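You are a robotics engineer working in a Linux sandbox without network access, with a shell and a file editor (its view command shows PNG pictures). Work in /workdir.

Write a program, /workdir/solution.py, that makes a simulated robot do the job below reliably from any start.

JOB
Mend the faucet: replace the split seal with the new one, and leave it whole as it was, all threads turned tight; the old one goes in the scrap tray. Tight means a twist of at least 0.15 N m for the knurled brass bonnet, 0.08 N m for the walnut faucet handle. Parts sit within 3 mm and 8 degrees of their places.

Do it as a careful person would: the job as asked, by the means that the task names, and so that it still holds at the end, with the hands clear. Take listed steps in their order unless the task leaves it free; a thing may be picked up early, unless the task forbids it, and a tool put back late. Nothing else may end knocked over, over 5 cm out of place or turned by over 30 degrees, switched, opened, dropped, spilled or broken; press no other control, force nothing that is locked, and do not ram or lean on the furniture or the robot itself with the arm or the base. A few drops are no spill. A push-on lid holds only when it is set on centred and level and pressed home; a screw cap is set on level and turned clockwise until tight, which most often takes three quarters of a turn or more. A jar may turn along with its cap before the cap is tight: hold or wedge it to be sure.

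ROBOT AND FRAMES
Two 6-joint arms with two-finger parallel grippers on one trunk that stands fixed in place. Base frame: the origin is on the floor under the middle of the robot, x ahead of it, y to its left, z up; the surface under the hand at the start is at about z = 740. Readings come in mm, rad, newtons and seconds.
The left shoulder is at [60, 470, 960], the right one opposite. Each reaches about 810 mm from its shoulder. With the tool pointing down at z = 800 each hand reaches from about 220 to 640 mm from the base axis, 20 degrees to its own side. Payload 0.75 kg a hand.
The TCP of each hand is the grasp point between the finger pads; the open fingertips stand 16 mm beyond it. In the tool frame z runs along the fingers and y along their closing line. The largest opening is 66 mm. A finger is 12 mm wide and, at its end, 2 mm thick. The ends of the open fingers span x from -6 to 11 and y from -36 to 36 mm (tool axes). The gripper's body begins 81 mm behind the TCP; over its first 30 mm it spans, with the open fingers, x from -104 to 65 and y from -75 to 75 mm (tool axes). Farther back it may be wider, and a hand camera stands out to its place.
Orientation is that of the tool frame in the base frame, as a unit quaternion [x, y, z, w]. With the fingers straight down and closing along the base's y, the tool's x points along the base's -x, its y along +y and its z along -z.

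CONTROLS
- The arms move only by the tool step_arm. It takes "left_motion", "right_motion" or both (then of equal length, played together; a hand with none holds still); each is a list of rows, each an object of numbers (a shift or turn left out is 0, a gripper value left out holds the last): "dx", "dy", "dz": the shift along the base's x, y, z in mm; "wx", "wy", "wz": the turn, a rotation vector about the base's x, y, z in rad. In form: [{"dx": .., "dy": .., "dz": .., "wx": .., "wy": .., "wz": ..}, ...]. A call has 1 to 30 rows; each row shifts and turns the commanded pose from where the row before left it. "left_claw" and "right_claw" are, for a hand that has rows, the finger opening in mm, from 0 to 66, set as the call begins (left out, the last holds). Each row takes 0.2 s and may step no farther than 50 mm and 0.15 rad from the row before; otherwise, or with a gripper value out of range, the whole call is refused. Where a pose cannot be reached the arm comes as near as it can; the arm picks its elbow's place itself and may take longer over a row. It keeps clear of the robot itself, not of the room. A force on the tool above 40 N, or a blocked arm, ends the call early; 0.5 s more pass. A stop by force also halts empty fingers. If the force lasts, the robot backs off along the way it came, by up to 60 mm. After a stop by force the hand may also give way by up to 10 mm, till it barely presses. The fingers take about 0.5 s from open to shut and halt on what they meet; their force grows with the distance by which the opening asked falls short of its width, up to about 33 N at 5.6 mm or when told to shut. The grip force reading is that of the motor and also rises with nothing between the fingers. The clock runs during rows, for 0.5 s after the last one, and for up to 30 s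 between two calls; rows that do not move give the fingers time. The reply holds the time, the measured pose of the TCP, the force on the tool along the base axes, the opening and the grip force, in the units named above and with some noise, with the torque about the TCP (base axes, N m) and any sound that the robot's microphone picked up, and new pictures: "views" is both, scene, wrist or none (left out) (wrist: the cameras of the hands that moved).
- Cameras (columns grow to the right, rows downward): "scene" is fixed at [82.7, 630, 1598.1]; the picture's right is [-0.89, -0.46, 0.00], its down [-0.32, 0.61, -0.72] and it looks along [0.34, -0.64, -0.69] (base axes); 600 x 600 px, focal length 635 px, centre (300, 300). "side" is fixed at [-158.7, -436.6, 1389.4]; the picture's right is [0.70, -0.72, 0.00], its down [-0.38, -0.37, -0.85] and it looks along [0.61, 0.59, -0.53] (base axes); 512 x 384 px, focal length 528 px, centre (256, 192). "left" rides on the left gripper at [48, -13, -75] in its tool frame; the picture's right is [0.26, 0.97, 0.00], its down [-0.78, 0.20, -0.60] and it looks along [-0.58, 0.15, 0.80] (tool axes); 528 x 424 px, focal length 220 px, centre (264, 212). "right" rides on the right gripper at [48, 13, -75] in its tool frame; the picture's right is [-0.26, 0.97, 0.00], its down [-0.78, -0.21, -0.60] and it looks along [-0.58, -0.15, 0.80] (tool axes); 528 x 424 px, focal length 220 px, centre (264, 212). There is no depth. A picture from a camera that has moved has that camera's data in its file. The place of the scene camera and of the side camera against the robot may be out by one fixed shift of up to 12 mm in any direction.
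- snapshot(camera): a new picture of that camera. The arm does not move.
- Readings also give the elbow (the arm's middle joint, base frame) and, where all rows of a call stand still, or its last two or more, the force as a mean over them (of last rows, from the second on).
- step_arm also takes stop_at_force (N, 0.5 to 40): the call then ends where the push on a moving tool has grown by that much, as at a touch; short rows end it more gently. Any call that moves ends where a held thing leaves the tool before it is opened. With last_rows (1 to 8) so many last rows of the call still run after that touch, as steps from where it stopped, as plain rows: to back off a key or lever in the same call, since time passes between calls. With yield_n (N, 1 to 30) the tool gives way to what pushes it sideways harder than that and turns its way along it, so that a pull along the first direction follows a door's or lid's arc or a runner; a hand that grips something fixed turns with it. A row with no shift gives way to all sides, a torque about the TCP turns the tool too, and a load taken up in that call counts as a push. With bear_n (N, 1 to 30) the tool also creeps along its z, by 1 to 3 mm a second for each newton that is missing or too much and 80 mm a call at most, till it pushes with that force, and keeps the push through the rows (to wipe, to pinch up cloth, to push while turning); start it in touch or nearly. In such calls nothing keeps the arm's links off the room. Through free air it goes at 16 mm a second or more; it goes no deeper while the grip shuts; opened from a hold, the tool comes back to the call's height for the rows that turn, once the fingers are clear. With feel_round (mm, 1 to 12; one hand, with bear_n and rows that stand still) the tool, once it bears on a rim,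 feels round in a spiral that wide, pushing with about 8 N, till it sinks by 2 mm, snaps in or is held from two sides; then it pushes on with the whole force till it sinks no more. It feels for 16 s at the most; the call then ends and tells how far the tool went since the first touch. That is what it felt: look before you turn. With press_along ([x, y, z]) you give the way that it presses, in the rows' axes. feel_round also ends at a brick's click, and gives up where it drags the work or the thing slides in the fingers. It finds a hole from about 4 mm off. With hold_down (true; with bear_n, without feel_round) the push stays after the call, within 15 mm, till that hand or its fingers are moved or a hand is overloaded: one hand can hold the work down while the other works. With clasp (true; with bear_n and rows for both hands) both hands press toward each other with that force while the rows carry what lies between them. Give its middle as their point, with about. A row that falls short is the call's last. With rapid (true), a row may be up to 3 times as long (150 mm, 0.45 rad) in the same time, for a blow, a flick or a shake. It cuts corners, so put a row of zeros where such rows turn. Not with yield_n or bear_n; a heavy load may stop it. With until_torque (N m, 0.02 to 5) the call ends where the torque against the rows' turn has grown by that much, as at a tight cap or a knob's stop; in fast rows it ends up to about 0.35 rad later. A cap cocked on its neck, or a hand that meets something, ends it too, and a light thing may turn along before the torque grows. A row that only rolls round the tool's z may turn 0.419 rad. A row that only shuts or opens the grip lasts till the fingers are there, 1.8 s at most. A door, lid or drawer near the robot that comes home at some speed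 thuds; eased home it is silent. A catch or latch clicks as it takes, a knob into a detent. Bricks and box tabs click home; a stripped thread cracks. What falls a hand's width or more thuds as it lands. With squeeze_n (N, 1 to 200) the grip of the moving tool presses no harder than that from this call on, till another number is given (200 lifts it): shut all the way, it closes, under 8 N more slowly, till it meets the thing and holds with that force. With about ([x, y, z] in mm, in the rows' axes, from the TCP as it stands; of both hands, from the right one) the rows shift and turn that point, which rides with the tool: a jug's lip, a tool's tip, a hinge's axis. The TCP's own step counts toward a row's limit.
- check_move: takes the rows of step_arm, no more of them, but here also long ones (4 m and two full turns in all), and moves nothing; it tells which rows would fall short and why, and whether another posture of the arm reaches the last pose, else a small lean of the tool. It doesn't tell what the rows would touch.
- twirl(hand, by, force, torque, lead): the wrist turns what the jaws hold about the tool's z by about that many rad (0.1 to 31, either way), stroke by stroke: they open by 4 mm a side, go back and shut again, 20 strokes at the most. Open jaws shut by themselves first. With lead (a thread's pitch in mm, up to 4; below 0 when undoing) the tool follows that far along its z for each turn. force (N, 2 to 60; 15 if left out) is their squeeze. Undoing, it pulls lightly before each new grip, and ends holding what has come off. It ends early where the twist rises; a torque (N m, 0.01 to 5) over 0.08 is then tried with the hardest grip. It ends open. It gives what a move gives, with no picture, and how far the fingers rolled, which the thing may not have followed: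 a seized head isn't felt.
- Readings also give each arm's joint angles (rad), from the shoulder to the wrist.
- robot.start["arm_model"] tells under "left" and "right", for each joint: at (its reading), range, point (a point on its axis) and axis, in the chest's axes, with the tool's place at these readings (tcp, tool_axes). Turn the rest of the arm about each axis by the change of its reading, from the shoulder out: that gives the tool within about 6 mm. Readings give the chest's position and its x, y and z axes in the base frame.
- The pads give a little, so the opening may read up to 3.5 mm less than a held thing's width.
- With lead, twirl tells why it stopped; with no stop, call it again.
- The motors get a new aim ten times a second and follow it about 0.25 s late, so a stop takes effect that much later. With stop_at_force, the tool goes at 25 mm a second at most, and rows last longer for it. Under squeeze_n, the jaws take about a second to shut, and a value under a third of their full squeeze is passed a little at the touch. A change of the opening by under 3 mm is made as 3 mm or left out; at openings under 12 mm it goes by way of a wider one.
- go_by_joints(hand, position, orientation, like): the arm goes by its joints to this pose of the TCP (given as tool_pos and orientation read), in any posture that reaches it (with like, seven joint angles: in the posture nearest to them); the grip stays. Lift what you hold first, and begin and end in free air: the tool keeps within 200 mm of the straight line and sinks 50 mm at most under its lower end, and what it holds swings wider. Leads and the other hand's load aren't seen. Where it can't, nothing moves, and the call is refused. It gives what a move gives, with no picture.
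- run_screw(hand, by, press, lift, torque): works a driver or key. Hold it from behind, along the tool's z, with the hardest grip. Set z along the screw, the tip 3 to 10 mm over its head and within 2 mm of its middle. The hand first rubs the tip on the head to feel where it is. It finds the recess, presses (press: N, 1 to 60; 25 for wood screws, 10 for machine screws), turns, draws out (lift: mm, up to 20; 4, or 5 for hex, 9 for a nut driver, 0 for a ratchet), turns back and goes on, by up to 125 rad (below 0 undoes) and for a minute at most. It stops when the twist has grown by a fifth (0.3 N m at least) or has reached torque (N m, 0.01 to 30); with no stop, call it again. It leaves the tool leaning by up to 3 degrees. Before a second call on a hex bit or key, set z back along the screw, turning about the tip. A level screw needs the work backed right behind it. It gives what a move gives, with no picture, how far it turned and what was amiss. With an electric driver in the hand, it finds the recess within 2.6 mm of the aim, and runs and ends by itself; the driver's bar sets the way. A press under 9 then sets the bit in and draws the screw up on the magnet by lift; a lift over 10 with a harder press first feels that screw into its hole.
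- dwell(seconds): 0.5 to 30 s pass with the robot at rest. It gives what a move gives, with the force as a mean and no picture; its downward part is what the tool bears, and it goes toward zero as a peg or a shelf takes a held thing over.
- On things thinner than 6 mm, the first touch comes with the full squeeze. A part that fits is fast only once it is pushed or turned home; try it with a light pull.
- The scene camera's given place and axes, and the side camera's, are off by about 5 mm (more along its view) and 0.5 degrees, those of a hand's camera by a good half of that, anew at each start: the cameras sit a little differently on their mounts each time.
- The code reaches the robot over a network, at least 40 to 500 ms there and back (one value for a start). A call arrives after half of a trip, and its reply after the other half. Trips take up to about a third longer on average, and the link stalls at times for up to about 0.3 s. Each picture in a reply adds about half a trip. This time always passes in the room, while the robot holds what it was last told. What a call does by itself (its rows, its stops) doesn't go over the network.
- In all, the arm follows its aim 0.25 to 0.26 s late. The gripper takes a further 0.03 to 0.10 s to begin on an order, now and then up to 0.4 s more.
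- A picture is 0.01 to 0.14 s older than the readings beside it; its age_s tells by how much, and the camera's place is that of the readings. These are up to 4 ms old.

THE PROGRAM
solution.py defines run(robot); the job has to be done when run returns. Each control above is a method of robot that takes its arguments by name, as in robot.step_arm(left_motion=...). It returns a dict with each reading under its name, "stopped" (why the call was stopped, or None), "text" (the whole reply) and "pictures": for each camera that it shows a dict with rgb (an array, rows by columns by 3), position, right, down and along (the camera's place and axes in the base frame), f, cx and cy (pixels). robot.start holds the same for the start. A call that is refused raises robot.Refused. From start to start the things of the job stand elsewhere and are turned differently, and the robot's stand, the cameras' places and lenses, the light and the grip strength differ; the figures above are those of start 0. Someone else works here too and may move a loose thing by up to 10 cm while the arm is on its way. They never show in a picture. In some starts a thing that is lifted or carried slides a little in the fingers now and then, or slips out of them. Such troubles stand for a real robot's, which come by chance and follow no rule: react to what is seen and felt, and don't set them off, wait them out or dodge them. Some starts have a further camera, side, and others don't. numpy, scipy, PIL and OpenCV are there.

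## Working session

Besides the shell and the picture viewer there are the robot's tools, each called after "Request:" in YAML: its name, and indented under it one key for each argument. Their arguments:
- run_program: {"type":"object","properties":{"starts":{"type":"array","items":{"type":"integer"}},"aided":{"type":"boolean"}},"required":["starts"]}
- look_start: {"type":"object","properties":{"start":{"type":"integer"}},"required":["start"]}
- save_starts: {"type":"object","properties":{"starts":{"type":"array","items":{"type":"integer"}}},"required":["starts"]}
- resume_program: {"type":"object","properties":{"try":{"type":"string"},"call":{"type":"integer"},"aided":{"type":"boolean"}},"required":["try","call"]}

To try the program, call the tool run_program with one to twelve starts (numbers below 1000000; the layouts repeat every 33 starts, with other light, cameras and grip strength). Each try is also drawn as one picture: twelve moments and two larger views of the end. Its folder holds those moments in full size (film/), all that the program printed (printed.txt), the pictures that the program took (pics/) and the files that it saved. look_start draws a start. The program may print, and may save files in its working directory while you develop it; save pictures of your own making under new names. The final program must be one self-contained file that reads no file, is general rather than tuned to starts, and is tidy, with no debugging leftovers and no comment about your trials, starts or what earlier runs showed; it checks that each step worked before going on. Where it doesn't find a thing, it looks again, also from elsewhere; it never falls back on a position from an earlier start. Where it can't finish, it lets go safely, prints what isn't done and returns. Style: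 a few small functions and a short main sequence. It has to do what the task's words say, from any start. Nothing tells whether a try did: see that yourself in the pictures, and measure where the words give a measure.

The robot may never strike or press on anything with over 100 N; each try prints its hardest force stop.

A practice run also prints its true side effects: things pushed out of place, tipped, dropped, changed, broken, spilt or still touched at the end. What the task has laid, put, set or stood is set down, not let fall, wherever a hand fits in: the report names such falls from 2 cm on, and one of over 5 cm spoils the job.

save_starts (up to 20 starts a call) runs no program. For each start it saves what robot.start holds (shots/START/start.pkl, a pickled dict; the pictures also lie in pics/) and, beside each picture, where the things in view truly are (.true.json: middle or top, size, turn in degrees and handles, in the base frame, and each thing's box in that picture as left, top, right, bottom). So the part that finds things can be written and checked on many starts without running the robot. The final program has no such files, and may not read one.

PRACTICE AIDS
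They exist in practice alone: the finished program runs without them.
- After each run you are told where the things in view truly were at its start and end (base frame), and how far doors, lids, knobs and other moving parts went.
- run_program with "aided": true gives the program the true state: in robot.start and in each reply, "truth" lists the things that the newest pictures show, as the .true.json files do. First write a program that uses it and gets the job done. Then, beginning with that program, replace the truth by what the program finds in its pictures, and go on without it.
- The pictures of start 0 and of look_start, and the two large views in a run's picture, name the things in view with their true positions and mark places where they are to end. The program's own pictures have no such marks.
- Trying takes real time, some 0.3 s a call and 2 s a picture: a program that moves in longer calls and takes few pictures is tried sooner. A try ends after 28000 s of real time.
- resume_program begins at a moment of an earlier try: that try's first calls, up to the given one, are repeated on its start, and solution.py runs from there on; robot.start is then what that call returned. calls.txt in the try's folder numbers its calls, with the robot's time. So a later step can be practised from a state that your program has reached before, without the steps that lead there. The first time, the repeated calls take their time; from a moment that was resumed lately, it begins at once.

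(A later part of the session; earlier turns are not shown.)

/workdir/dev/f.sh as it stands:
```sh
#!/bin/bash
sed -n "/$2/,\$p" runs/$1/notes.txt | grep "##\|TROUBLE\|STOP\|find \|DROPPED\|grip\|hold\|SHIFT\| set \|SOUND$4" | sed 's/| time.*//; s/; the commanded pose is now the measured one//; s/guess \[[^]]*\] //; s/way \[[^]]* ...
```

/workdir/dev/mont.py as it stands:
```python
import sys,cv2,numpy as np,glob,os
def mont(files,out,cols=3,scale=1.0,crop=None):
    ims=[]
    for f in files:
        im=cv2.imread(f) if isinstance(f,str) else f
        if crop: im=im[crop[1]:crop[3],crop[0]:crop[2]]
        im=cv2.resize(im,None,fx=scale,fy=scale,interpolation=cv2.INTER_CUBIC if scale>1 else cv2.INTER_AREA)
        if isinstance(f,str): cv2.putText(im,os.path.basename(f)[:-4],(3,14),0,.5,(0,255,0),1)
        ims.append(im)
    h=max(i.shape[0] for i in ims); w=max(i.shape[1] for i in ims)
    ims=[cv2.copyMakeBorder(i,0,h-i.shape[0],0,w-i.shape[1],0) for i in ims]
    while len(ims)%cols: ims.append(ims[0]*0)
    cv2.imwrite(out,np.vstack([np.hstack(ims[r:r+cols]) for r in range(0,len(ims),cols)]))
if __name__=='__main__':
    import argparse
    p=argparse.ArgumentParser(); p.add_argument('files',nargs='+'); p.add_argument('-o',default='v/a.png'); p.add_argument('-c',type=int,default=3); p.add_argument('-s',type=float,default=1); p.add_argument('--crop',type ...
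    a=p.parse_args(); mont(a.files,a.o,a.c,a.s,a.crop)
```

```bash
cd /workdir && cat src/10_geometry.py src/15_parts.py src/20_edges.py src/25_seeing.py
```

```text
"""Mend the faucet: take off handle, bonnet and friction ring, change the seal, build it up again.

Lengths are in mm and angles in rad. Places are given in the faucet's frame: the origin lies on the
table under the stem, x points from the spout to the upright, z is up. A pose of a hand is
(x, y, z, yaw, tilt): yaw counts from the direction away from the shoulder, and tilt swings the
fingertips forward about their closing line, which so stays level.
"""
import copy
import functools
from itertools import product

import cv2
import numpy as np
from scipy import ndimage
from scipy.optimize import least_squares
from scipy.spatial import cKDTree
from scipy.spatial.transform import Rotation

norm = np.linalg.norm
DOWN = np.diag([-1.0, 1.0, -1.0])
TIP = 16.0  # the fingertips stand this far beyond the TCP


class Trouble(Exception):
    """A step did not work."""


# ---------------------------------------------------------------- geometry

def turn(vector):
    return cv2.Rodrigues(np.array(vector, float))[0]


def frame(rotation, origin):
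    T = np.eye(4)
    T[:3, :3], T[:3, 3] = rotation, origin
    return T


def shifted(six):
    return frame(turn(six[3:6]), six[:3])


def inverse(T):
    return frame(T[:3, :3].T, -T[:3, :3].T @ T[:3, 3])


def carry(T, points):
    return np.asarray(points, float) @ T[:3, :3].T + T[:3, 3]


def difference(A, B):
    """Shift and rotation vector that lead from frame A to frame B."""
    return np.r_[B[:3, 3] - A[:3, 3], Rotation.from_matrix(B[:3, :3] @ A[:3, :3].T).as_rotvec()]


def squared_up(axes):
    u, _, v = np.linalg.svd(np.transpose(axes))
    return u @ v


def unit(vectors):
    return vectors / (norm(vectors, axis=-1, keepdims=True) + 1e-9)


def circle(count):
    angles = (np.arange(count) + 0.5) * 2 * np.pi / count
    return np.stack([np.cos(angles), np.sin(angles), 0 * angles], 1)


def grid(*axes):
    return np.stack(np.meshgrid(*axes, indexing="ij"), -1).astype(float)


class Chain:
    """Kinematics of one arm, as its readings tell them."""

    def __init__(self, start, hand):
        model = start["arm_model"][hand]
        used = [i for i, axis in enumerate(model["axis"]) if norm(axis) > 0.5]
        chest = np.array(start["chest position"], float)
        self.at = np.array(model["at"])[used]
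        self.limits = np.array(model["range"])[used]
        self.points = np.array(model["point"])[used] + chest
        self.axes = unit(np.array(model["axis"])[used])
        self.home = frame(squared_up(model["tool_axes"]), model["tcp"] + chest)

    def forward(self, q, jacobian=False):
        R, t, axes, points = np.eye(3), np.zeros(3), [], []
        for axis, point, angle in zip(self.axes, self.points, q - self.at):
            axes.append(R @ axis)
            points.append(R @ point + t)
            R = R @ turn(axis * angle)
            t = points[-1] - R @ point
        T = frame(R, t) @ self.home
        if jacobian:
            return T, np.c_[np.cross(axes, T[:3, 3] - points), axes].T
        return T

    def solve(self, T, q):
        """The joint angles near q that give the frame T; None where it is out of reach."""
        for _ in range(25):
            here, J = self.forward(q, True)
            step = np.linalg.lstsq(J, difference(here, T), rcond=None)[0]
            q = q + step * min(1.0, 0.4 / (np.abs(step).max() + 1e-12))
            if np.abs(step).max() < 1e-4:
                return q
        return None


# ---------------------------------------------------------------- the parts

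class Part:
    """A round part: its outline as (radius, height), its colour against the table, its height on the faucet,
    the height at which it meets the stem, where and how hard the fingers take it, the twist that makes it
    tight, how its axis slopes when it lies, and from how much of a lean it comes to stand by itself."""

    def __init__(self, name, profile, colour, seat, entry, level,
                 force=200, torque=0.0, sides=24, slope=0.0, lean=0.55):
        self.name, self.colour, self.sides, self.slope, self.lean = name, colour, sides, slope, lean
        self.radius, self.height = np.max(profile, 0)
        self.profile = [(0, profile[0][1])] + profile + [(0, self.height)]
        self.seat, self.entry, self.level, self.force, self.torque = seat, entry, level, force, torque
        self.pinch = np.array((0.5, 0, 4) if torque else (3.5, 0, 13))
        self.opening = 2 * self.radius + 18

    def point(self, tilt, lean=0.0, lower=0):
        """The middle of the part's foot in the tool's frame, when it is taken with this tilt and leans so far."""
        foot = turn([0, -lean, 0])[:, 2] * (self.level - lower) + [0, 0, 4 * abs(np.sin(tilt))]
        return self.pinch + turn([0, tilt, 0]) @ foot

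    def middle(self, T):
        return carry(T, [0, 0, self.height / 2])

    def depth(self, lean):
        """How far the leaning part reaches below the middle of its foot."""
        corners = self.profile + [(self.profile[1][0], 0)]
        return max(radius * abs(np.sin(lean)) - z * np.cos(lean) for radius, z in corners)

    def rests(self, place):
        """The frames in which the part may come to rest on a place: standing, lying any way round, or on its head."""
        lying = [(k * np.pi / 4, np.pi / 2 - self.slope) for k in range(8)]
        return [frame(turn([0, 0, yaw]), place)
                @ shifted([-np.sin(lean) * self.height / 2, 0, self.depth(lean), 0, lean, 0])
                for yaw, lean in [(0, 0)] + lying + [(0, np.pi)] * bool(self.torque)]

    def spread(self, aside, up, lean=0.0):
        """How far a fit may shift and turn the part."""
        return np.array([aside, aside, up, lean, lean, 0.3 * (self.sides < 24)])

    def fills(self, width):
        return 2 * self.radius - 8 < width < 2 * self.radius + 3


def washer(height):
    return [(5.4, 0), (9.7, 0), (9.7, height), (5.4, height)]


# Colours are (middle, spread) of lightness, red over green and green over blue, less those of the table.
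WALNUT = (-0.9, 0.1, 0.0), (0.42, 0.1, 0.17)
BRASS = (-0.3, 0.08, 0.5), (0.7, 0.2, 0.25)
WHITE = (0.0, -0.22, -0.3), (0.55, 0.11, 0.15)
BLACK = (-1.2, -0.15, -0.24), (0.5, 0.15, 0.2)
RED = (-0.6, 0.55, -0.12), (0.7, 0.25, 0.25)
BLUE = (-0.5, -0.6, -0.7), (0.6, 0.25, 0.3)

STEM_TOP, PITCH, THREAD = 142.0, 1.6, 4.8
HANDLE = Part("handle", [(11.8, 16), (15.8, 50), (15.5, 78.3), (11.3, 84)], WALNUT, 126, STEM_TOP, 70,
              torque=0.08, sides=8, slope=0.09, lean=0.1)
BONNET = Part("bonnet", [(11, 0), (15.6, 0), (15.6, 23), (12.8, 31), (5.4, 31)], BRASS, 90, 119, 19, torque=0.15)
RING = Part("friction ring", washer(8), WHITE, 109, STEM_TOP, 5.8, 20)
OLD_SEAL = Part("split seal", washer(9), BLACK, 100, STEM_TOP, 5.3, 8)
NEW_SEAL = Part("new seal", washer(9), RED, 100, STEM_TOP, 4.7, 8)


# ---------------------------------------------------------------- pictures and edges

class View:
    """A picture of a hand's camera, with the joint angles at which it was taken."""

    def __init__(self, picture, q, width):
        self.rgb = picture["rgb"]
        self.focal, self.centre = picture["f"], np.array([picture["cx"], picture["cy"]]) - 0.5
        self.q, self.width, self.pose, self.marks = q, width, np.eye(4), None

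    def project(self, points, pose=None):
        pose = self.pose if pose is None else pose
        seen = (points - pose[:3, 3]) @ pose[:3, :3]
        return self.centre + self.focal * seen[..., :2] / np.maximum(seen[..., 2:], 1.0)


def sample(image, pixels, outside=np.nan):
    flat = pixels.reshape(-1, pixels.shape[-2], 2).astype(np.float32)
    values = cv2.remap(np.float32(image), flat[..., 0], flat[..., 1], cv2.INTER_LINEAR, borderValue=[outside] * 4)
    return values.reshape(pixels.shape[:-1] + image.shape[2:])


def line(a, b, bright, count):
    """Edge samples from a to b: rows of (point, direction, way to the bright side)."""
    a, b = np.array(a, float), np.array(b, float)
    share = 0.05 + 0.9 * (np.arange(count)[:, None] + 0.5) / count
    return np.stack(np.broadcast_arrays(a + share * (b - a), unit(b - a), np.array(bright, float)), 1)


def rim(centre, radius, count, outward=1):
    """Edge samples round a level circle."""
    c = circle(count)
    return np.stack([centre + radius * c, c[:, [1, 0, 2]] * [-1, 1, 0], outward * c], 1)


def find_edges(view, image, edges, reach, pose=None):
    """Search across each edge for the step in brightness. Gives its pixel, normal and height."""
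    at = view.project(edges[:, 0], pose)
    along = unit(view.project(edges[:, 0] + 0.1 * edges[:, 1], pose) - at)
    normal = along[:, ::-1] * [1, -1]
    normal *= np.sign(((view.project(edges[:, 0] + 0.1 * edges[:, 2], pose) - at) * normal).sum(1))[:, None]
    steps = np.arange(-reach - 1.5, reach + 1.6, 0.25)
    across = at[:, None] + normal[:, None] * steps[:, None]
    profile = np.mean([sample(image, across + side * along[:, None]) for side in (-0.8, 0, 0.8)], 0)
    rise, steps = profile[:, 6:] - profile[:, :-6], steps[3:-3]
    rise[~np.isfinite(rise).all(1)] = 0
    best = (rise * np.exp(-0.5 * (steps / reach / 1.3) ** 2)).argmax(1)
    height = rise[np.arange(len(best)), best]
    weight = np.clip(rise - 0.5 * height[:, None], 0, None) * (np.abs(steps - steps[best, None]) < 1.6)
    offset = (weight * steps).sum(1) / (weight.sum(1) + 1e-6)
    return at + normal * offset[:, None], normal, height


def mark(view, image, edges, reach, least, pose=None):
    """The edges that show in the picture, as (model points, pixels, normals)."""
    pixels, normals, heights = find_edges(view, image, edges, reach, pose)
    shown = heights > least
    return edges[shown, 0], pixels[shown], normals[shown]


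def misfit(view, marks, pose):
    points, pixels, normals = marks
    return ((view.project(points, pose) - pixels) * normals).sum(1)


def robust_fit(residuals, spread, start=None, scale=0.3):
    """Least squares that shrugs off stray edges, with each unknown held near 0 by its spread."""
    spread = np.array(spread, float)

    def terms(x):
        r = residuals(x * spread)
        return np.r_[np.sign(r) * scale * np.sqrt(np.log1p((r / scale) ** 2)), x]
    first = np.zeros(len(spread)) if start is None else start / spread
    return least_squares(terms, first, max_nfev=30, xtol=1e-4, ftol=1e-5).x * spread


# ---------------------------------------------------------------- seeing the parts

WOOD = (5.1, 0.25, 0.4)


@functools.lru_cache(10)
def tones(view):
    """The picture as (lightness, red over green, green over blue), each measured against the table's wood."""
    logs = np.log(cv2.GaussianBlur(np.float32(view.rgb), (0, 0), 0.7) + 12)
    image = logs @ np.float32([[1 / 3, 1, 0], [1 / 3, -1, 1], [1 / 3, 0, -1]])
    seen = image[::4, ::4].reshape(-1, 3)
    seen = seen[(np.abs(seen - WOOD) < (0.7, 0.2, 0.22)).all(1)]
    return image - np.float32(np.median(seen, 0) if len(seen) > 200 else WOOD)


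def is_wood(t):
    return (np.abs(t[..., 0]) < 0.45) & (np.abs(t[..., 1] - 0.02) < 0.08) & (np.abs(t[..., 2]) < 0.12)


@functools.lru_cache(10)
def slopes(view):
    return [cv2.Sobel(tones(view) * np.float32([1, 1.5, 1.5]), -1, *order, scale=1 / 8) for order in ((1, 0), (0, 1))]


@functools.lru_cache(10)
def likeness(view, colour):
    middle, spread = np.float32(colour)
    return np.exp(-0.5 * (((tones(view) - middle) / spread) ** 2).sum(-1) ** 2 / 2)


def outline(part, T, view):
    """What shows of a part at T: its edges and its faces as (points, ways) in its own frame, and the faces' areas."""
    a = np.array([circle(part.sides) * radius + [0, 0, z] for radius, z in part.profile])
    b = np.roll(a, -1, 1)
    normals = np.cross(b[1:] - a[:-1], a[1:] - b[:-1])
    areas = (unit(carry(inverse(T), view.pose[:3, 3]) - a[:-1]) * normals).sum(-1)
    facing, sharp = areas > 0, (unit(normals[1:]) * unit(normals[:-1])).sum(-1) < 0.97
    creases, flanks = (facing[1:] != facing[:-1]) | facing[1:] & sharp, facing != np.roll(facing, 1, 1)
    ends = zip(np.r_[a[1:-1][creases], a[:-1][flanks]], np.r_[b[1:-1][creases], a[1:][flanks]])
    edges = np.concatenate([line(p, q, p, int(norm(q - p) / 3) + 1) for p, q in ends])
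    facing[[0, -1]] = False
    middles = (a[1:] + a[:-1] + b[1:] + b[:-1]) / 4
    return (edges[:, 0], edges[:, 1]), (middles[facing], unit(b - a)[1:][facing]), areas[facing]


def placed(points, turns, feet):
    return points @ turns.transpose(0, 2, 1) + feet[:, None]


def steps(view, points, ways, turns, feet):
    """How clearly, from 0 to 1, the picture has a step across these ways at these points, in each of many frames."""
    at, ahead = [view.project(placed(p, turns, feet)) for p in (points, points + ways)]
    along, (right, down) = unit(ahead - at), slopes(view)
    step = norm(sample(right, at, 0) * along[..., 1:] - sample(down, at, 0) * along[..., :1], axis=-1)
    return step / (step + 0.07)


def plainness(view, part, T):
    """How free of steps the faces of a part at T are. A knurl that runs the wrong way spoils it."""
    _, faces, areas = outline(part, T, view)
    return 1 - steps(view, *faces, T[None, :3, :3], T[None, :3, 3])[0] @ areas / areas.sum()


def fit_part(views, part, guess, spread, rounds=8):
    """Shift and turn a part about its gripped middle till its edges and colour match the pictures.

    The spread says how far it may be from the guess, along and about the guess's axes.
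    Gives a score from 0 to 1 and the part's frame.
    """
    pivot, spread, random = np.array([0, 0, part.level]), np.array(spread, float), np.random.default_rng(0)
    best, T = np.zeros(6), guess
    for size in 1.2 * 0.6 ** np.arange(rounds):
        trials = np.r_[[best], best + size * random.standard_normal((int(300 + 1500 * size), 6))]
        turns = guess[:3, :3] @ Rotation.from_euler("XYZ", (trials * spread)[:, 3:]).as_matrix()
        feet, scores = carry(guess, pivot + (trials * spread)[:, :3]) - turns @ pivot, 0
        for view in views:
            edges, faces, _ = outline(part, T, view)
            colour = sample(likeness(view, part.colour), view.project(placed(faces[0], turns, feet)), 0)
            scores += steps(view, *edges, turns, feet).mean(1) * np.sqrt(colour.mean(1)) / len(views)
        i = (scores * (1 - 0.01 * (trials ** 2 * (spread > 0)).sum(1))).argmax()
        best, T = trials[i], frame(turns[i], feet[i])
    return scores[i], T


def fit_resting(views, part, guesses):
    """The best fit of a part that may shift and turn, on what it rests on, from one of several frames."""
    fits = []
    for guess in guesses:
        up = np.abs(guess[2, :3])
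        score, T = fit_part(views, part, guess, np.r_[(1 - up) * (4, 4, 3 + 0.1 * part.height), 0.3 * up])
        fits.append((score * (1 + 0.1 * T[2, 2]) * sum(plainness(view, part, T) for view in views), score, T))
    return max(fits, key=lambda fit: fit[0])[1:]
```

```bash
cd /workdir && cat src/30_arm.py src/40_faucet.py
```

```text
# ---------------------------------------------------------------- an arm

# Errors of the readings: base shift and turn, offsets of joints 2 to 6, camera shift and turn, edge bias.
ERROR_SPREAD = np.r_[40, 40, 20, 0.006, 0.006, 0.05, 0.012, 0.012, 0.06, 0.04, 0.07, 4, 4, 5, [0.005] * 3, 0.15]
# How far the command has to lead each joint to move it backward or forward, against weight and friction.
LEAD = np.array([[-1, -31, -14, -2.5, -4, -4], [1, -6, -3, 2.5, 5, 4]]) * 1e-3
RUN_UP = np.array([-8, -42, -24, 17, 34, -20]) * 1e-3  # the joints begin an exact approach this far from its end
FINGERTIPS = np.array([3.5, 0, TIP])
UP = np.array([0, 0, 1.0, 0, 0])


class Arm:
    """One arm with its camera. It takes a point of its tool to true poses, allowing for reading errors
    and joint friction. That point is the foot of the part that it holds or is about to take."""

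    def __init__(self, robot, hand):
        self.robot, self.hand, self.side = robot, hand, 1 if hand == "left" else -1
        self.chain = Chain(robot.start, hand)
        self.base = frame(np.eye(3), [0, 0, -740.0])
        self.errors, self.trim = np.zeros(len(ERROR_SPREAD)), np.zeros(6)
        self.read(robot.start)
        self.mount = inverse(self.chain.forward(self.q)) @ self.stated(robot.start["pictures"][hand])
        self.aim = self.aim_for(self.q, 0.5)
        self.point, self.held, self.upright = FINGERTIPS, None, 0.0
        self.plate_views, self.finger_view = [], None

    @staticmethod
    def stated(picture):
        return frame(squared_up([picture["right"], picture["down"], picture["along"]]), picture["position"])

    def read(self, reply):
        turned = Rotation.from_quat(reply[self.hand + "_orientation"]).as_matrix()
        guess = np.delete(reply[self.hand + "_joint angles"], 2)
        q = self.chain.solve(frame(turned, reply[self.hand + "_tool_pos"]), guess)
        self.q, self.stopped = guess if q is None else q, reply.get("stopped")
        self.width, self.twist = reply[self.hand + "_width"], -turned[:, 2] @ reply[self.hand + "_wrist_torque"]
        self.push = reply[self.hand + "_ft_force"][2]
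        self.reply = reply #D

    def tool(self, q, errors=None):
        """Where the tool truly is at the readings q."""
        e = self.errors if errors is None else errors
        return shifted(e[:6]) @ self.base @ self.chain.forward(q + np.r_[0, e[6:11]])

    def camera_mount(self, errors=None):
        e = self.errors if errors is None else errors
        return frame(self.mount[:3, :3] @ turn(e[14:17]), self.mount[:3, 3] + e[11:14])

    def shoulder(self):
        return carry(shifted(self.errors[:6]) @ self.base, self.chain.points[1])

    def bearing(self, place):
        way = place[:2] - self.shoulder()[:2]
        return np.arctan2(way[1], way[0])

    def pose(self, q=None):
        T = self.tool(self.q if q is None else q)
        place = carry(T, self.point)
        R = turn([0, 0, -self.bearing(place)]) @ T[:3, :3]
        return np.r_[place, np.arctan2(-R[0, 1], R[1, 1]), np.arctan2(-R[2, 0], -R[2, 2])]

    def frame_of(self, pose, point):
        """The tool's frame that puts the given point of the tool at the pose."""
        R = turn([0, 0, self.bearing(pose) + pose[3]]) @ turn([0, -pose[4], 0]) @ DOWN
        return frame(R, pose[:3] - R @ point)

    def joints(self, pose, point, near=None):
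        """The readings that go with a pose; None where the arm would be stretched or at a stop."""
        offsets = np.r_[0, self.errors[6:11]]
        T = inverse(shifted(self.errors[:6]) @ self.base) @ self.frame_of(np.array(pose, float), point)
        if near is None:
            way = T[:2, 3] - self.chain.points[0, :2]
            near = np.array([-self.side * np.arctan2(way[1], way[0]), 0.3, 1.5, 0, 1.2, self.side * pose[3]])
        q = self.chain.solve(T, near + offsets)
        if q is None:
            return None
        q, (low, high) = q - offsets, self.chain.limits.T
        return q if q[2] > 0.5 and q[4] > 0.2 and (q > low + 0.08).all() and (q < high - 0.08).all() else None

    def reaches(self, pose, point=None, bend=0.0):
        q = self.joints(pose, self.point if point is None else point)
        return q is not None and q[2] > bend

    def aim_for(self, goal, way):
        """Make these joint angles the goal. Gives the command that takes the joints there from the way they come."""
        self.goal, self.way = goal, way
        return goal + LEAD[0] + way * (LEAD[1] - LEAD[0]) + self.trim

    def order(self, control, **arguments):
        """Give an order and read the reply. A stop is trouble, unless it was asked for."""
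        try:
            self.read(control(**arguments))
        except self.robot.Refused as refusal:
            raise Trouble("the %s arm refused an order (%s)" % (self.hand, refusal))
        if self.stopped:
            note('STOP', self.stopped, self.pose(), self.width, '|', self.reply['text'][:260].replace('\n', ' ')) #D
            self.aim = self.aim_for(self.q, 0.5)
            if "until_torque" not in arguments:
                raise Trouble("the %s arm was stopped (%s)" % (self.hand, self.stopped))

    def play(self, aims, **options):
        """Command a series of joint angles as rows."""
        frames = [self.chain.forward(aim) for aim in [self.aim] + aims]
        rows = []
        for a, b in zip(frames, frames[1:]):
            step = difference(a, b)
            count = int(max(norm(step[:3]) / 48, norm(step[3:]) / 0.145)) + 1
            rows += [dict(zip(("dx", "dy", "dz", "wx", "wy", "wz"), (step / count).tolist()))] * count
        self.aim = aims[-1]
        for first in range(0, len(rows), 30):
            self.order(self.robot.step_arm, **{self.hand + "_motion": rows[first:first + 30]}, **options)
            if self.stopped:
                break

    def swing(self, aim):
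        """Command joint angles directly, which is more exact than rows are."""
        T = self.chain.forward(aim)
        try:
            self.order(self.robot.go_by_joints, hand=self.hand, like=np.insert(aim, 2, 0).tolist(),
                       position=T[:3, 3].tolist(), orientation=Rotation.from_matrix(T[:3, :3]).as_quat().tolist())
            self.aim = aim
        except Trouble:
            note('SWING REFUSED', _tb.format_exc()[-300:]) #D
            if self.stopped:
                raise
            self.play([aim] * 3)

    def solved(self, pose):
        goal = self.joints(pose, self.point)
        if goal is None:
            raise Trouble("the %s arm does not reach that far" % self.hand)
        return goal

    def jump(self, pose):
        self.swing(self.aim_for(self.solved(pose), 0.5))

    def move(self, *poses, **options):
        """Go straight from pose to pose. Gives by how much the last one was missed."""
        start, end, aims = self.pose(self.goal), self.solved(poses[-1]), []
        for pose in np.array(poses, float):
            count = int(max(norm((pose - start)[:3]) / 25, norm((pose - start)[3:]) / 0.13)) + 1
            for between in np.linspace(start, pose, count + 1)[1:]:
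                goal = self.joints(between, self.point, self.goal)
                if goal is not None:
                    way = self.way + 5 * (goal - self.goal) / (LEAD[1] - LEAD[0])
                    aims.append(self.aim_for(goal, way.clip(0, 1)))
            start = pose
        self.play(aims + [self.aim_for(end, self.way)], **options)
        note('move', self.hand[0], pose, 'miss', pose[:3] - self.pose()[:3], 'way', self.way, 'dq', (end - self.q) * 1e3, 'Fz', self.push, 'tw', self.twist, 'w', self.width) #D
        return pose[:3] - self.pose()[:3]

    def ease(self):
        """Let the arm stand where it is, pushing to no side."""
        self.play([self.aim_for(self.q, 0.5)])

    def approach(self, pose, across, up):
        """Come down to a pose, with every joint from the same side each time, till it is met that closely."""
        if self.move(pose + 9 * UP)[2] < -9 and self.push > 9:
            raise Trouble("something is in the way of the %s hand" % self.hand)
        goal = self.solved(pose)
        J = self.chain.forward(goal, True)[1]
        for _ in range(8):
            aim = self.aim_for(goal, 1.0 * (RUN_UP < 0))
            self.swing(aim + RUN_UP)
            self.swing(aim)
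            _m = pose[:3] - self.pose()[:3] #D
            self.ease()
            miss = pose[:3] - self.pose()[:3]
            if norm(miss) > 15:
                raise Trouble("the %s hand does not get to its place" % self.hand)
            wanted = np.r_[0.6 * miss @ self.base[:3, :3], np.zeros(9)]
            step = np.linalg.lstsq(np.r_[J[:3], 80 * J[3:], 40 * np.eye(6)], wanted, rcond=None)[0]
            self.trim = np.clip(self.trim + step, -0.012, 0.012)
            note('approach', _ + 1, pose, 'first', _m, 'miss', miss, 'dq', (goal - self.q) * 1e3, 'trim', self.trim * 1e3, 't', _STATE['time']) #D
            if norm(miss[:2]) < across and abs(miss[2]) < up:
                break

    def claw(self, opening, force=200):
        _p = self.pose() #D
        self.play([self.aim] * (2 if opening else 6), squeeze_n=force, **{self.hand + "_claw": float(opening)})
        note('claw', opening, force, 'w', self.width, self.reply[self.hand + '_grasp_force'], 'moved', (self.pose() - _p)[:3]) #D

    def work_with(self, T):
        """Take the foot of a part at the frame T as the tool's point, and note the tilt that stands it upright."""
        held = inverse(self.tool(self.q)) @ T
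        self.point, self.upright = held[:3, 3] * [1, 0, 1], np.arctan2(*-held[[0, 2], 2])

    def look(self):
        picture = self.robot.snapshot(camera=self.hand)["pictures"][self.hand]
        q = self.chain.solve(self.stated(picture) @ inverse(self.mount), self.q)
        view = View(picture, self.q if q is None else q, self.width)
        view.pose = self.tool(view.q) @ self.camera_mount()
        keep(self, view) #D
        return view

# ---------------------------------------------------------------- finding the faucet, calibrating the arms

# Rods (from, to, radius) that cover the faucet: body, spout, bonnet, handle and the upright.
FAUCET_RODS = [((45, 0, 78), (-28, 0, 78), 17), ((-25, 0, 75), (-48, 0, 30), 9), ((0, 0, 80), (0, 0, 122), 18),
               ((0, 0, 120), (0, 0, 200), 17), ((54, -12, 0), (54, -12, 90), 14), ((54, 12, 0), (54, 12, 90), 14)]


def on_plate(points, margin=0):
    """Which points lie over the faucet's foot plate or its two tabs."""
    x, y = points[..., 0], abs(points[..., 1])
    return (abs(x - 5) < 55 + margin) & (y < 45 + margin) | (abs(x) < 12 + margin) & (y < 67 + margin)


def on_marks(points, margin=0):
    """Which points lie over the plate's white label or its two bolts."""
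    x, y = points[..., 0], abs(points[..., 1])
    return (abs(x + 39) < 8 + margin) & (y < 35 + margin) | (np.hypot(x, y - 57) < 4.5 + margin)


def behind_faucet(eye, points):
    rays = unit(points - eye)
    balls = np.concatenate([np.linspace([*a, radius], [*b, radius], 8) for a, b, radius in FAUCET_RODS])
    ways = balls[:, :3] - eye
    return ((ways ** 2).sum(1) - (rays @ ways.T) ** 2 < balls[:, 3] ** 2).any(-1)


def finger_edges(width):
    """The outline of both fingers near their tips, in the tool's frame."""
    edges = []
    for s in (-1, 1):
        y = s * (width / 2 + 0.07)
        edges += [line([7.0, y, TIP], [0.2, y, TIP], [0, -s / 2, 1], 8),
                  line([-2.02, y + s * 0.18, 14], [-9.54, y + s * 2.21, -8], [-1, -s, 0], 16),
                  line([9.08, y + s * 3.13, 13], [13.38, y + s * 12.14, -8], [1, 0, 1], 16)]
    return np.concatenate(edges)


def plate_edges(eye):
    """The edges of the faucet's dark foot plate, its label and its bolts that show from this place."""
    edges = []

    def side(a, b, outward, count, top):
        z = 2.2 if np.dot(eye[:2] - a, outward) > 0 else top
        edges.append(line([*a, z], [*b, z], [*outward, 0], count))
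    side((-50, -45), (-50, 45), (-1, 0), 30, 6.9)
    for s in (-1, 1):
        side((60, s * 24), (60, s * 45), (1, 0), 7, 6.9)
        side((-50, s * 45), (-16, s * 45), (0, s), 13, 6.9)
        side((16, s * 45), (60, s * 45), (0, s), 13, 6.9)
        side((-12, s * 67.1), (12, s * 67.1), (0, s), 8, 3.5)
        side((s * 12.2, 49), (s * 12.2, 67), (s, 0), 6, 3.5)
        side((s * 12.2, -49), (s * 12.2, -67), (s, 0), 6, 3.5)
        edges += [line([-47.5, s * 35.4, 8.8], [-30.6, s * 35.4, 8.8], [0, -s, 0], 6),
                  line([-39.05 + s * 8.43, -35.4, 8.8], [-39.05 + s * 8.43, 35.4, 8.8], [-s, 0, 0], 24),
                  rim([0, s * 56.95, 6.5], 4.4, 10, -1)]
    edges = np.concatenate(edges)
    return edges[~behind_faucet(eye, edges[:, 0])]


def match_plate(view, low, high, angles):
    """Search a part of the table for the foot plate. Gives the score and the plate's frame."""
    places = grid(np.arange(low[0] - 80, high[0] + 81, 2), np.arange(low[1] - 80, high[1] + 81, 2), [6])[:, :, 0]
    image = sample(view.rgb, view.project(places), 130.0)
    around = grid(np.arange(-80, 81, 2), np.arange(-80, 81, 2), [0])[:, :, 0]
    best = (0.0, np.eye(4))
    for angle in angles:
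        turned = around @ turn([0, 0, angle])
        x, y = turned[..., 0], turned[..., 1]
        pattern = np.where(on_plate(turned)[..., None], (75, 85, 90), (230, 180, 115)).astype(np.float32)
        pattern[on_marks(turned)] = 255
        mask = on_plate(turned, 10) & (x < 45) & ((abs(y) > 16) | (x < -52))
        score = cv2.matchTemplate(image, pattern, cv2.TM_CCOEFF_NORMED, mask=mask.astype(np.float32))
        score[~(np.abs(score) <= 1)] = 0
        i, j = np.unravel_index(score.argmax(), score.shape)
        if score[i, j] > best[0]:
            best = (score[i, j], frame(turn([0, 0, angle]), places[i + 40, j + 40] * [1, 1, 0]))
    return best


def fit_plate(view, pose, reaches=(5, 3, 2, 2)):
    """Fit the camera's pose to the plate's edges and note them in the view. Gives the pose, or None."""
    red = np.float32(view.rgb[..., 0])
    for reach in reaches:
        marks = mark(view, red, plate_edges(pose[:3, 3]), reach, 35, pose)
        if len(marks[0]) < 80:
            return None
        step = robust_fit(lambda x: misfit(view, marks, shifted(x) @ pose), [10] * 3 + [0.1] * 3, scale=0.12 * reach)
        pose = shifted(step) @ pose
    agreed = np.abs(misfit(view, marks, pose)) < 0.5
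    note('plate', agreed.sum(), len(agreed)) #D
    if agreed.sum() < 80 or agreed.mean() < 0.75:
        return None
    view.marks = tuple(m[agreed] for m in marks)
    return pose


def fit_fingers(arm, views):
    """The fingers stay put in the pictures, so the brightest of these shows their outline."""
    view = arm.finger_view = copy.copy(views[0])
    red = np.max([v.rgb[..., 0] for v in views], 0)
    errors = arm.errors.copy()

    def mount(shift):
        errors[11:14] = shift
        return arm.camera_mount(errors)
    shift = np.zeros(3)
    for reach in (16, 10, 6, 4, 2, 2):
        view.marks = mark(view, red, finger_edges(view.width), reach, 35, mount(shift))
        shift = robust_fit(lambda x: misfit(view, view.marks, mount(x)), ERROR_SPREAD[11:14], shift, 0.15 * reach)
    agreed = np.abs(misfit(view, view.marks, mount(shift))) < 1
    note('fingers', shift, agreed.sum()) #D
    if agreed.sum() < 50:
        raise Trouble("the fingers do not show in the %s camera" % arm.hand)


def fit_errors(arm, scale=0.3):
    """Find the reading errors that explain all pictures of the plate and of the fingers."""
    def residuals(e):
        mount = arm.camera_mount(e)
        misfits = [misfit(v, v.marks, arm.tool(v.q, e) @ mount) for v in arm.plate_views]
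        if arm.finger_view:
            misfits += [misfit(arm.finger_view, arm.finger_view.marks, mount)] * 2
        return np.concatenate(misfits) + e[17]
    for s in (10.0, scale):
        arm.errors = robust_fit(residuals, ERROR_SPREAD, arm.errors, s)
    note('errors', len(arm.plate_views), 'med', np.median(np.abs(residuals(arm.errors))), arm.errors[:3], arm.errors[3:11] * 57.3, arm.errors[11:14], arm.errors[14:17] * 57.3) #D


def learn_from(arm, view):
    """Add a picture to the arm's calibration, if it shows the plate."""
    pose = fit_plate(view, view.pose) if len(arm.plate_views) > 3 else None
    if pose is None:
        plate = match_plate(view, (-40, -40), (40, 40), np.radians([-8, -4, 0, 4, 8]))[1]
        pose = fit_plate(view, inverse(plate) @ view.pose)
    if pose is not None:
        arm.plate_views.append(view)
        fit_errors(arm)
        view.pose = arm.tool(view.q) @ arm.camera_mount()
    return pose is not None


def find_faucet(left, right):
    """Look round with the left hand till the plate shows, and put both arms into the faucet's frame."""
    lookouts = [(280, 170, 304, 0.3, 0), (300, 60, 304, 0.8, 0.1), (300, 280, 304, 0.3, 0), (250, 120, 314, -0.4, 0)]
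    for angles in (range(-12, 13, 4), range(0, 360, 6)):
        for pose in lookouts:
            left.move(pose)
            view = left.look()
            score, plate = match_plate(view, (230, -150), (620, 380), np.radians(angles))
            note('match', score, plate[:2, 3]) #D
            if score > 0.45 and fit_plate(view, inverse(plate) @ view.pose) is not None:
                for arm in (left, right):
                    arm.base = inverse(plate) @ arm.base
                left.plate_views.append(view)
                fit_errors(left)
                return view
    raise Trouble("the faucet is nowhere to be seen")


def calibrate(arm):
    """Look at the plate from several poses. Gives the pictures."""
    out = unit(np.r_[-arm.shoulder()[:2], 0])
    across = np.array([-out[1], out[0], 0])
    least = max(0, norm(arm.shoulder()[:2]) - 600)
    views = []
    for back, aside, height, yaw, tilt in [(90, 0, 254, -0.9, 0), (70, -50, 254, 0.9, 0), (100, 60, 254, 1.8, 0),
                                           (90, 50, 244, 0, 0.3), (150, 50, 154, -0.3, 0), (150, -50, 154, 0.3, 0),
                                           (120, 0, 244, 0, -0.15)]:
        pose = np.r_[across * aside * arm.side - out * (back + least), yaw * arm.side, tilt] + [0, 0, height, 0, 0]
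        if arm.reaches(pose):
            arm.move(pose)
            views.append(arm.look())
            learn_from(arm, views[-1])
    if len(arm.plate_views) < 3:
        raise Trouble("the %s camera sees too little of the faucet" % arm.hand)
    fit_fingers(arm, views)
    fit_errors(arm)
    for view in views:
        view.pose = arm.tool(view.q) @ arm.camera_mount()
    return views
```

```bash
cd /workdir && cat dev/debug.py | head -70; cat dev/core.py; ls dev; sed -n 515,527p runs/032_start86/notes.txt | cut -c1-220; ls runs/032_start86 runs/032_start86/pics | head -20
```

```text
import pickle as _pk, time as _tm, traceback as _tb
np.set_printoptions(precision=1, suppress=True, linewidth=250)
_NOTES, _VIEWS, TRUTH, _STATE = [], [], {}, {'calls': 0, 'tag': '', 'F0': None, 'time': 0}
_NAMES = {HANDLE: 'walnut faucet handle', BONNET: 'knurled brass bonnet', RING: 'white friction ring', OLD_SEAL: 'split seal', NEW_SEAL: 'new seal'}
def true_at(part):
    t = TRUTH.get(_NAMES.get(part, part))
    if t is None or _STATE['F0'] is None: return None
    return str(np.r_[t['centre'][:2], t['foot_top_z'][0]] - _STATE['F0']) + ('' if not t['tilt'] else ' tilt %s' % t['tilt']) + ('' if t['call'] >= _STATE['calls'] - 1 else ' (old)')
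def note(*a):
    _NOTES.append('%d ' % _STATE['calls'] + ' '.join(('%.2f' % x if isinstance(x, (float, np.floating)) else str(x)) for x in a))
def tag(t):
    _STATE['tag'] = t; note('##', t, 't=%.0f' % _STATE['time'])
def keep(arm, view):
    note('view', len(_VIEWS), _STATE['tag'])
    _VIEWS.append(dict(view=view, tag=_STATE['tag'], hand=arm.hand, tool=arm.tool(view.q), truth=dict(TRUTH), call=_STATE['calls'], F0=_STATE['F0'], point=np.array(arm.point), upright=arm.upright, held=arm.held and arm.held.name, focal=view.focal))
class Proxy:
    def __init__(s, robot):
        s._r, s.start, s.Refused = robot, robot.start, robot.Refused; s._see(robot.start)
    def _see(s, r):
        _STATE['time'] = r.get('time_s', _STATE['time'])
        for t in r.get('truth') or []:
            old = TRUTH.get(t['name'])
            if old and 'centre' in t and t['name'] in ('scrap tray', 'peg board') and norm(np.subtract(old['centre'], t['centre'])) > 2: note('MOVED', t['name'], old['centre'], t['centre'])
            TRUTH[t['name']] = dict(t, call=_STATE['calls'])
        if _STATE['F0'] is None and _NAMES[HANDLE] in TRUTH: _STATE['F0'] = np.array([*TRUTH[_NAMES[HANDLE]]['centre'][:2], 740])
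        heard = [l for l in r.get('text', '').split('\n') if 'sound' in l or 'hear' in l]
        if heard: note('SOUND', heard)
    def __getattr__(s, name):
        def call(**kw):
            r = getattr(s._r, name)(**kw); _STATE['calls'] += 1; s._see(r); return r
        return call
_run = run
def run(robot):
    t0 = _tm.process_time()
    try: _run(Proxy(robot))
    except Exception: note(_tb.format_exc()); print(_tb.format_exc()[-600:])
    tag('end')
    open('notes.txt', 'w').write('\n'.join(_NOTES) + '\n')
    for v in _VIEWS:
        w = v.pop('view'); v.update(rgb=w.rgb.astype('u1'), pose=w.pose, q=w.q, width=w.width)
    _pk.dump(_VIEWS, open('views.pkl', 'wb'))
    print('cpu %.0f s, %d views' % (_tm.process_time() - t0, len(_VIEWS)))
import glob,pickle,sys,json
sys.path.insert(0,'/workdir/dev')
for _f in sorted(glob.glob('/workdir/src/*.py')): exec(compile(open(_f).read(),_f,'exec'))
from mont import mont
np.set_printoptions(precision=2,suppress=True,linewidth=200)
def truth(i):
    th={}
    for f in glob.glob(f'/workdir/shots/{i%33}/pics/*.true.json'):
        for t in json.load(open(f))['things']: th[t['name']]=t
    return th
def campose(p): return frame(squared_up([p['right'],p['down'],p['along']]),p['position'])
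def toolpose(r,h): return frame(Rotation.from_quat(r[h+'_orientation']).as_matrix(),r[h+'_tool_pos'])
def show(view,pts=(),s=3,c=None,size=(520,400),gamma=1,pose=None,px=()):
    im=cv2.resize((255*(view.rgb[...,::-1]/255)**gamma).astype('u1'),None,fx=s,fy=s,interpolation=cv2.INTER_CUBIC)
    uv=view.project(np.array(pts).reshape(-1,3),pose)
    for a in uv: cv2.circle(im,tuple(map(int,np.clip((a+.5)*s,-9999,9999))),1,(0,255,0),-1)
    for a in px: cv2.circle(im,tuple(map(int,(a+.5)*s)),1,(255,0,255),-1)
    c=uv.mean(0) if c is None else np.array(c)
    return cv2.getRectSubPix(im,size,tuple(map(float,c*s)))
def note(*a): pass
def tag(*a): pass
def true_at(*a): pass
def keep(*a): pass
def load(run):
    out=[]
    for i,d in enumerate(pickle.load(open(f'/workdir/runs/{run}/views.pkl','rb'))):
        v=View(dict(rgb=d['rgb'],f=220.4,cx=264.,cy=212.),d['q'],d['width']); v.__dict__.update({k:d[k] for k in d if k!='rgb'}); v.i=i; out.append(v)
    return out
def drawfit(v,part,T,txt='',s=3,size=(260,260)):
    p=outline(part,T,v)[0][0]; im=show(v,carry(T,p),s=s,size=size,gamma=.7)
    for k,l in enumerate(txt.split('\n')): cv2.putText(im,l,(3,13+14*k),0,.42,(255,0,0),1)
    return im
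NAMES={HANDLE:'walnut faucet handle',BONNET:'knurled brass bonnet',RING:'white friction ring',OLD_SEAL:'split seal',NEW_SEAL:'new seal'}
_STATE={'time':0}
an1.py
an10.py
an11.py
an12.py
an13.py
an14.py
an15.py
an16.py
an17.py
an18.py
an19.py
an2.py
an20.py
an21.py
an22.py
an23.py
an24.py
an25.py
an26.py
an27.py
an28.py
an29.py
an3.py
an30.py
an31.py
an32.py
an33.py
an34.py
an4.pkl
an4.py
an5.py
an6.py
an7.py
an8.py
an9.py
base.py
base2.py
bench.pkl
bench.py
bench_make.py
calib.pkl
calib.py
core.py
debug.py
e1.py
e10.py
e11.py
e12.py
e13.py
e2.py
e3.py
e4.py
e5.py
e6.py
e7.py
e8.py
e9.py
f.sh
fing.py
gfit.pkl
gfit.py
kin.py
m1.py
m2.py
m3.py
m4.py
m5.py
m6.py
mock.py
mont.py
nt.sh
ortho.py
sub.py
t1.py
t2.py
t3.py
t4.py
439 move l [  0.1  -0.1 112.7   0.    0. ] miss [-0.1 -0.2  0.1] way [0.4 1.  1.  0.3 0.  0.6] dq [-0.8  0.  -0.5  2.7  0.7 -4.5] Fz 2.80 tw -0.00 w 30.30
440 move l [  0.1  -0.2 107.7   0.    0. ] miss [0.7 0.6 0.5] way [0.8 1.  1.  0.3 0.  0.6] dq [-2.5 -1.  -0.2  1.7 -0.5 -2.6] Fz 3.40 tw 0.01 w 30.30
441 move l [  0.3   0.1 102.7   0.    0. ] miss [0.9 0.8 0.4] way [0.  1.  1.  0.4 0.  0.6] dq [-2.9 -0.8 -0.1  1.3 -0.8 -1.4] Fz 3.50 tw 0.02 w 30.30
442 move l [ 0.5  0.4 97.7  0.   0. ] miss [0.6 1.5 0.7] way [0.  1.  1.  0.4 0.  0.5] dq [-3.7 -3.4  3.3  0.9 -1.7 -0.5] Fz 4.20 tw 0.06 w 30.30
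443 move l [ 0.   0.  92.7  0.   0. ] miss [-0.1  0.3 -1.1] way [1.  1.  1.  0.4 0.  0.5] dq [-0.9  0.8  2.5  1.2 -3.2 -1. ] Fz 5.90 tw 0.04 w 30.30
443 ## screw bonnet t=828
444 move l [ 0.   0.  92.3  0.   0. ] miss [-0.2  0.3 -1.5] way [1.  1.  1.  0.4 0.  0.5] dq [-0.8  1.1  3.4  1.2 -4.4 -0.9] Fz 8.20 tw 0.01 w 30.30
445 move l [ 0.   0.  91.9 -1.6  0. ] miss [ 1.1  0.6 -1.5] way [0.  1.  0.  0.9 0.9 0. ] dq [-2.1  5.1 -3.3 -0.2 -0.4 -0.1] Fz 4.30 tw 0.01 w 30.30
445 stroke bonnet 0.00 -1.60 height 94.39 truly [ 0.  0. 94.]
447 claw 49.20 200 w 49.30 0.00 moved [-0.2 -0.1 -0. ]
448 move l [ -1.1  -0.6 102.4  -1.6   0. ] miss [ 0.5 -0.1 -0. ] way [0.3 0.  0.  0.4 1.  0.6] dq [-0.3  0.6 -1.1 -0.1 -0.9  1. ] Fz -6.70 tw 0.04 w 49.30
449 move l [  0.    0.  103.4   1.6   0. ] miss [ 0.2  1.1 -0.4] way [0.  0.4 0.7 0.9 0.4 1. ] dq [-1.5  0.9 -0.1 -1.5  1.9 -4.9] Fz -0.70 tw -0.02 w 49.30
452 approach 1 [ 0.   0.  94.4  1.6  0. ] first [ 0.   0.3 -1.2] miss [0.2 0.6 0.2] dq [ 0.2  2.2 -4.8 -3.6  6.9 -3.3] trim [ 1.9 -2.3  4.4  0.6 -3.2  1.3] t 846.80
runs/032_start86:
calls.txt
film
film.png
notes.txt
pics
printed.txt
solution.py
views.pkl

runs/032_start86/pics:
000_left.json
000_left.png
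000_right.json
000_right.png
000_scene.json
000_scene.png
000_side.json
000_side.png
005_left.json
```

```bash
cd /workdir && dev/f.sh 032_start89 'on friction' 50; echo; dev/f.sh 032_start88 'on new seal' 30
```

```text
425 ## on friction ring t=727
426 TROUBLE no hand gets at the bonnet truly [-58. 62. -1.] tilt 90
429 ## seek bonnet t=732
432 find bonnet score 0.63 [-56.5 62.1 15.6] axis [1. 0.1 0. ] truly [-58. 62. -1.] tilt 90
432 ## examine bonnet t=736
437 find bonnet score 0.61 [-57.6 61.6 15.6] axis [1. 0. 0.] truly [-58. 62. -1.] tilt 90
437 TROUBLE no hand gets at the bonnet truly [-58. 62. -1.] tilt 90
440 ## seek bonnet t=754
443 find bonnet score 0.62 [-57. 62.2 15.6] axis [1. 0. 0.] truly [-58. 62. -1.] tilt 90
443 ## examine bonnet t=759
448 find bonnet score 0.62 [-57.6 61.8 15.6] axis [1. 0. 0.] truly [-58. 62. -1.] tilt 90
448 TROUBLE no hand gets at the bonnet truly [-58. 62. -1.] tilt 90
451 ## seek bonnet t=777
454 find bonnet score 0.62 [-57.1 62.3 15.6] axis [1. 0.1 0. ] truly [-58. 62. -1.] tilt 90
454 ## examine bonnet t=782
459 find bonnet score 0.62 [-57.6 61.5 15.6] axis [1. -0. 0.] truly [-58. 62. -1.] tilt 90
459 TROUBLE no hand gets at the bonnet truly [-58. 62. -1.] tilt 90
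462 ## seek bonnet t=801
465 find bonnet score 0.59 [-55.9 62.6 15.5] axis [0. 0. 1.] truly [-58. 62. -1.] tilt 90
471 find bonnet score 0.62 [-58.2 61.8 15.6] axis [1. 0. 0.] truly [-58. 62. -1.] tilt 90
474 find bonnet score 0.60 [-56.7 62.1 15.6] axis [1. -0. 0.] truly [-58. 62. -1.] tilt 90
477 find bonnet score 0.36 [-58.4 60.9 15.6] axis [1. -0. 0.] truly [-58. 62. -1.] tilt 90
484 find bonnet score 0.48 [-58.9 58.7 15.6] axis [1. -0.2 0. ] truly [-58. 62. -1.] tilt 90
487 find bonnet score 0.46 [-61.2 60. 15.6] axis [0.9 -0.5 0. ] truly [-58. 62. -1.] tilt 90
493 find bonnet score 0.36 [-35.4 58.2 15.6] axis [-1. 0. 0.] truly [-58. 62. -1.] tilt 90
493 find bonnet score 0.39 [-57.6 64.5 15.6] axis [-0. -1. 0.] truly [-58. 62. -1.] tilt 90
494 ## examine bonnet t=881
499 find bonnet score 0.61 [-57.7 61.2 15.6] axis [1. 0. 0.] truly [-58. 62. -1.] tilt 90
499 TROUBLE no hand gets at the bonnet truly [-58. 62. -1.] tilt 90
502 ## seek bonnet t=896
505 find bonnet score 0.61 [-56.8 62.3 15.6] axis [1. 0.1 0. ] truly [-58. 62. -1.] tilt 90
511 find bonnet score 0.63 [-58.4 61.7 15.6] axis [1. 0. 0.] truly [-58. 62. -1.] tilt 90
514 find bonnet score 0.60 [-57. 62.1 15.6] axis [1. 0. 0.] truly [-58. 62. -1.] tilt 90
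517 find bonnet score 0.39 [-45.3 40.8 15.6] axis [-0.6 0.8 0. ] truly [-58. 62. -1.] tilt 90
517 ## examine bonnet t=928
522 find bonnet score 0.57 [-57.3 60.9 23. ] axis [0. 0. 1.] truly [-58. 62. -1.] tilt 90
522 ## pick bonnet t=938
525 find bonnet score 0.49 [-58.2 65.2 23. ] axis [0. 0. 1.] truly [-58. 62. -1.] tilt 90
533 find bonnet score 0.44 [-58.4 69.7 23. ] axis [0. 0. 1.] truly [-58. 62. -1.] tilt 90
533 TROUBLE the bonnet is not where it was truly [-58. 62. -1.] tilt 90
536 ## pick bonnet t=959
539 find bonnet score 0.57 [-60.6 62.1 23. ] axis [0. 0. 1.] truly [-58. 62. -1.] tilt 90
544 find bonnet score 0.43 [-64. 62.1 23. ] axis [0. 0. 1.] truly [-58. 62. -1.] tilt 90
545 grip bonnet point [4.3 -0. 23.7] upright 0.00 truly [-57. 62. -3.] tilt 90
547 hold bonnet 0.41 [1.3 -0.3 -1.7] at [-63.8 62.8 32.8] truly [-59. 62. 25.] tilt 90
547 ## put bonnet t=974
549 hold bonnet 0.44 [0.9 -0.7 -0.1] at [-3.9 -0.1 153. ] truly [-1. -3. 144.] tilt 91
550 TROUBLE something is in the way of the left hand truly [1. -4. 138.] tilt 91
550 ## put bonnet t=980
552 hold bonnet 0.44 [-0.4 -0.3 1. ] at [-1.6 -0.8 162.3] truly [1. -4. 153.] tilt 92

488 ## on new seal t=865
489 ## pick friction ring t=865
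492 find friction ring score 0.00 [2.1 299.1 4. ] axis [0. 0. 1.] truly [93. 294. 0.]
492 TROUBLE the friction ring is not where it was truly [93. 294. 0.]
495 ## seek friction ring t=878
498 find friction ring score 0.58 [-41.4 172.1 9.7] axis [-0.5 -0.8 0. ] truly [93. 294. 0.]
498 find friction ring score 0.28 [50.4 -227.3 4. ] axis [0. 0. 1.] truly [93. 294. 0.]
498 find friction ring score 0.23 [7.1 -219.1 9.7] axis [1. -0.2 0. ] truly [93. 294. 0.]
498 ## examine friction ring t=885
504 find friction ring score 0.40 [-46.1 165.6 9.7] axis [0.1 -1. 0. ] truly [93. 294. 0.]
504 TROUBLE no hand gets at the friction ring truly [93. 294. 0.]
507 ## seek friction ring t=909
510 find friction ring score 0.62 [-41.4 171.5 9.7] axis [0.9 -0.4 0. ] truly [93. 294. 0.]
510 find friction ring score 0.61 [117.1 -80.8 9.7] axis [0.4 0.9 0. ] truly [93. 294. 0.]
510 find friction ring score 0.28 [49.2 -228.2 4. ] axis [0. 0. 1.] truly [93. 294. 0.]
510 ## examine friction ring t=915
516 find friction ring score 0.41 [-45.9 166.3 9.7] axis [-0. 1. 0.] truly [93. 294. 0.]
516 TROUBLE no hand gets at the friction ring truly [93. 294. 0.]
519 ## seek friction ring t=939
522 find friction ring score 0.61 [-41.5 172. 9.7] axis [-0.7 -0.7 0. ] truly [93. 294. 0.]
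522 find friction ring score 0.27 [51.4 -226.4 4. ] axis [0. 0. 1.] truly [93. 294. 0.]
522 find friction ring score 0.23 [52.4 -182.8 9.7] axis [-0.1 1. 0. ] truly [93. 294. 0.]
522 ## examine friction ring t=945
528 find friction ring score 0.40 [-46.3 167.1 9.7] axis [0.1 1. 0. ] truly [93. 294. 0.]
528 TROUBLE no hand gets at the friction ring truly [93. 294. 0.]
531 ## seek friction ring t=968
534 find friction ring score 0.58 [-41.7 171.6 9.7] axis [-0.6 -0.8 0. ] truly [93. 294. 0.]
534 find friction ring score 0.24 [51.5 -190.9 9.7] axis [-0.1 1. 0. ] truly [93. 294. 0.]
534 find friction ring score 0.26 [50.1 -228. 4. ] axis [0. 0. 1.] truly [93. 294. 0.]
534 ## examine friction ring t=974
```

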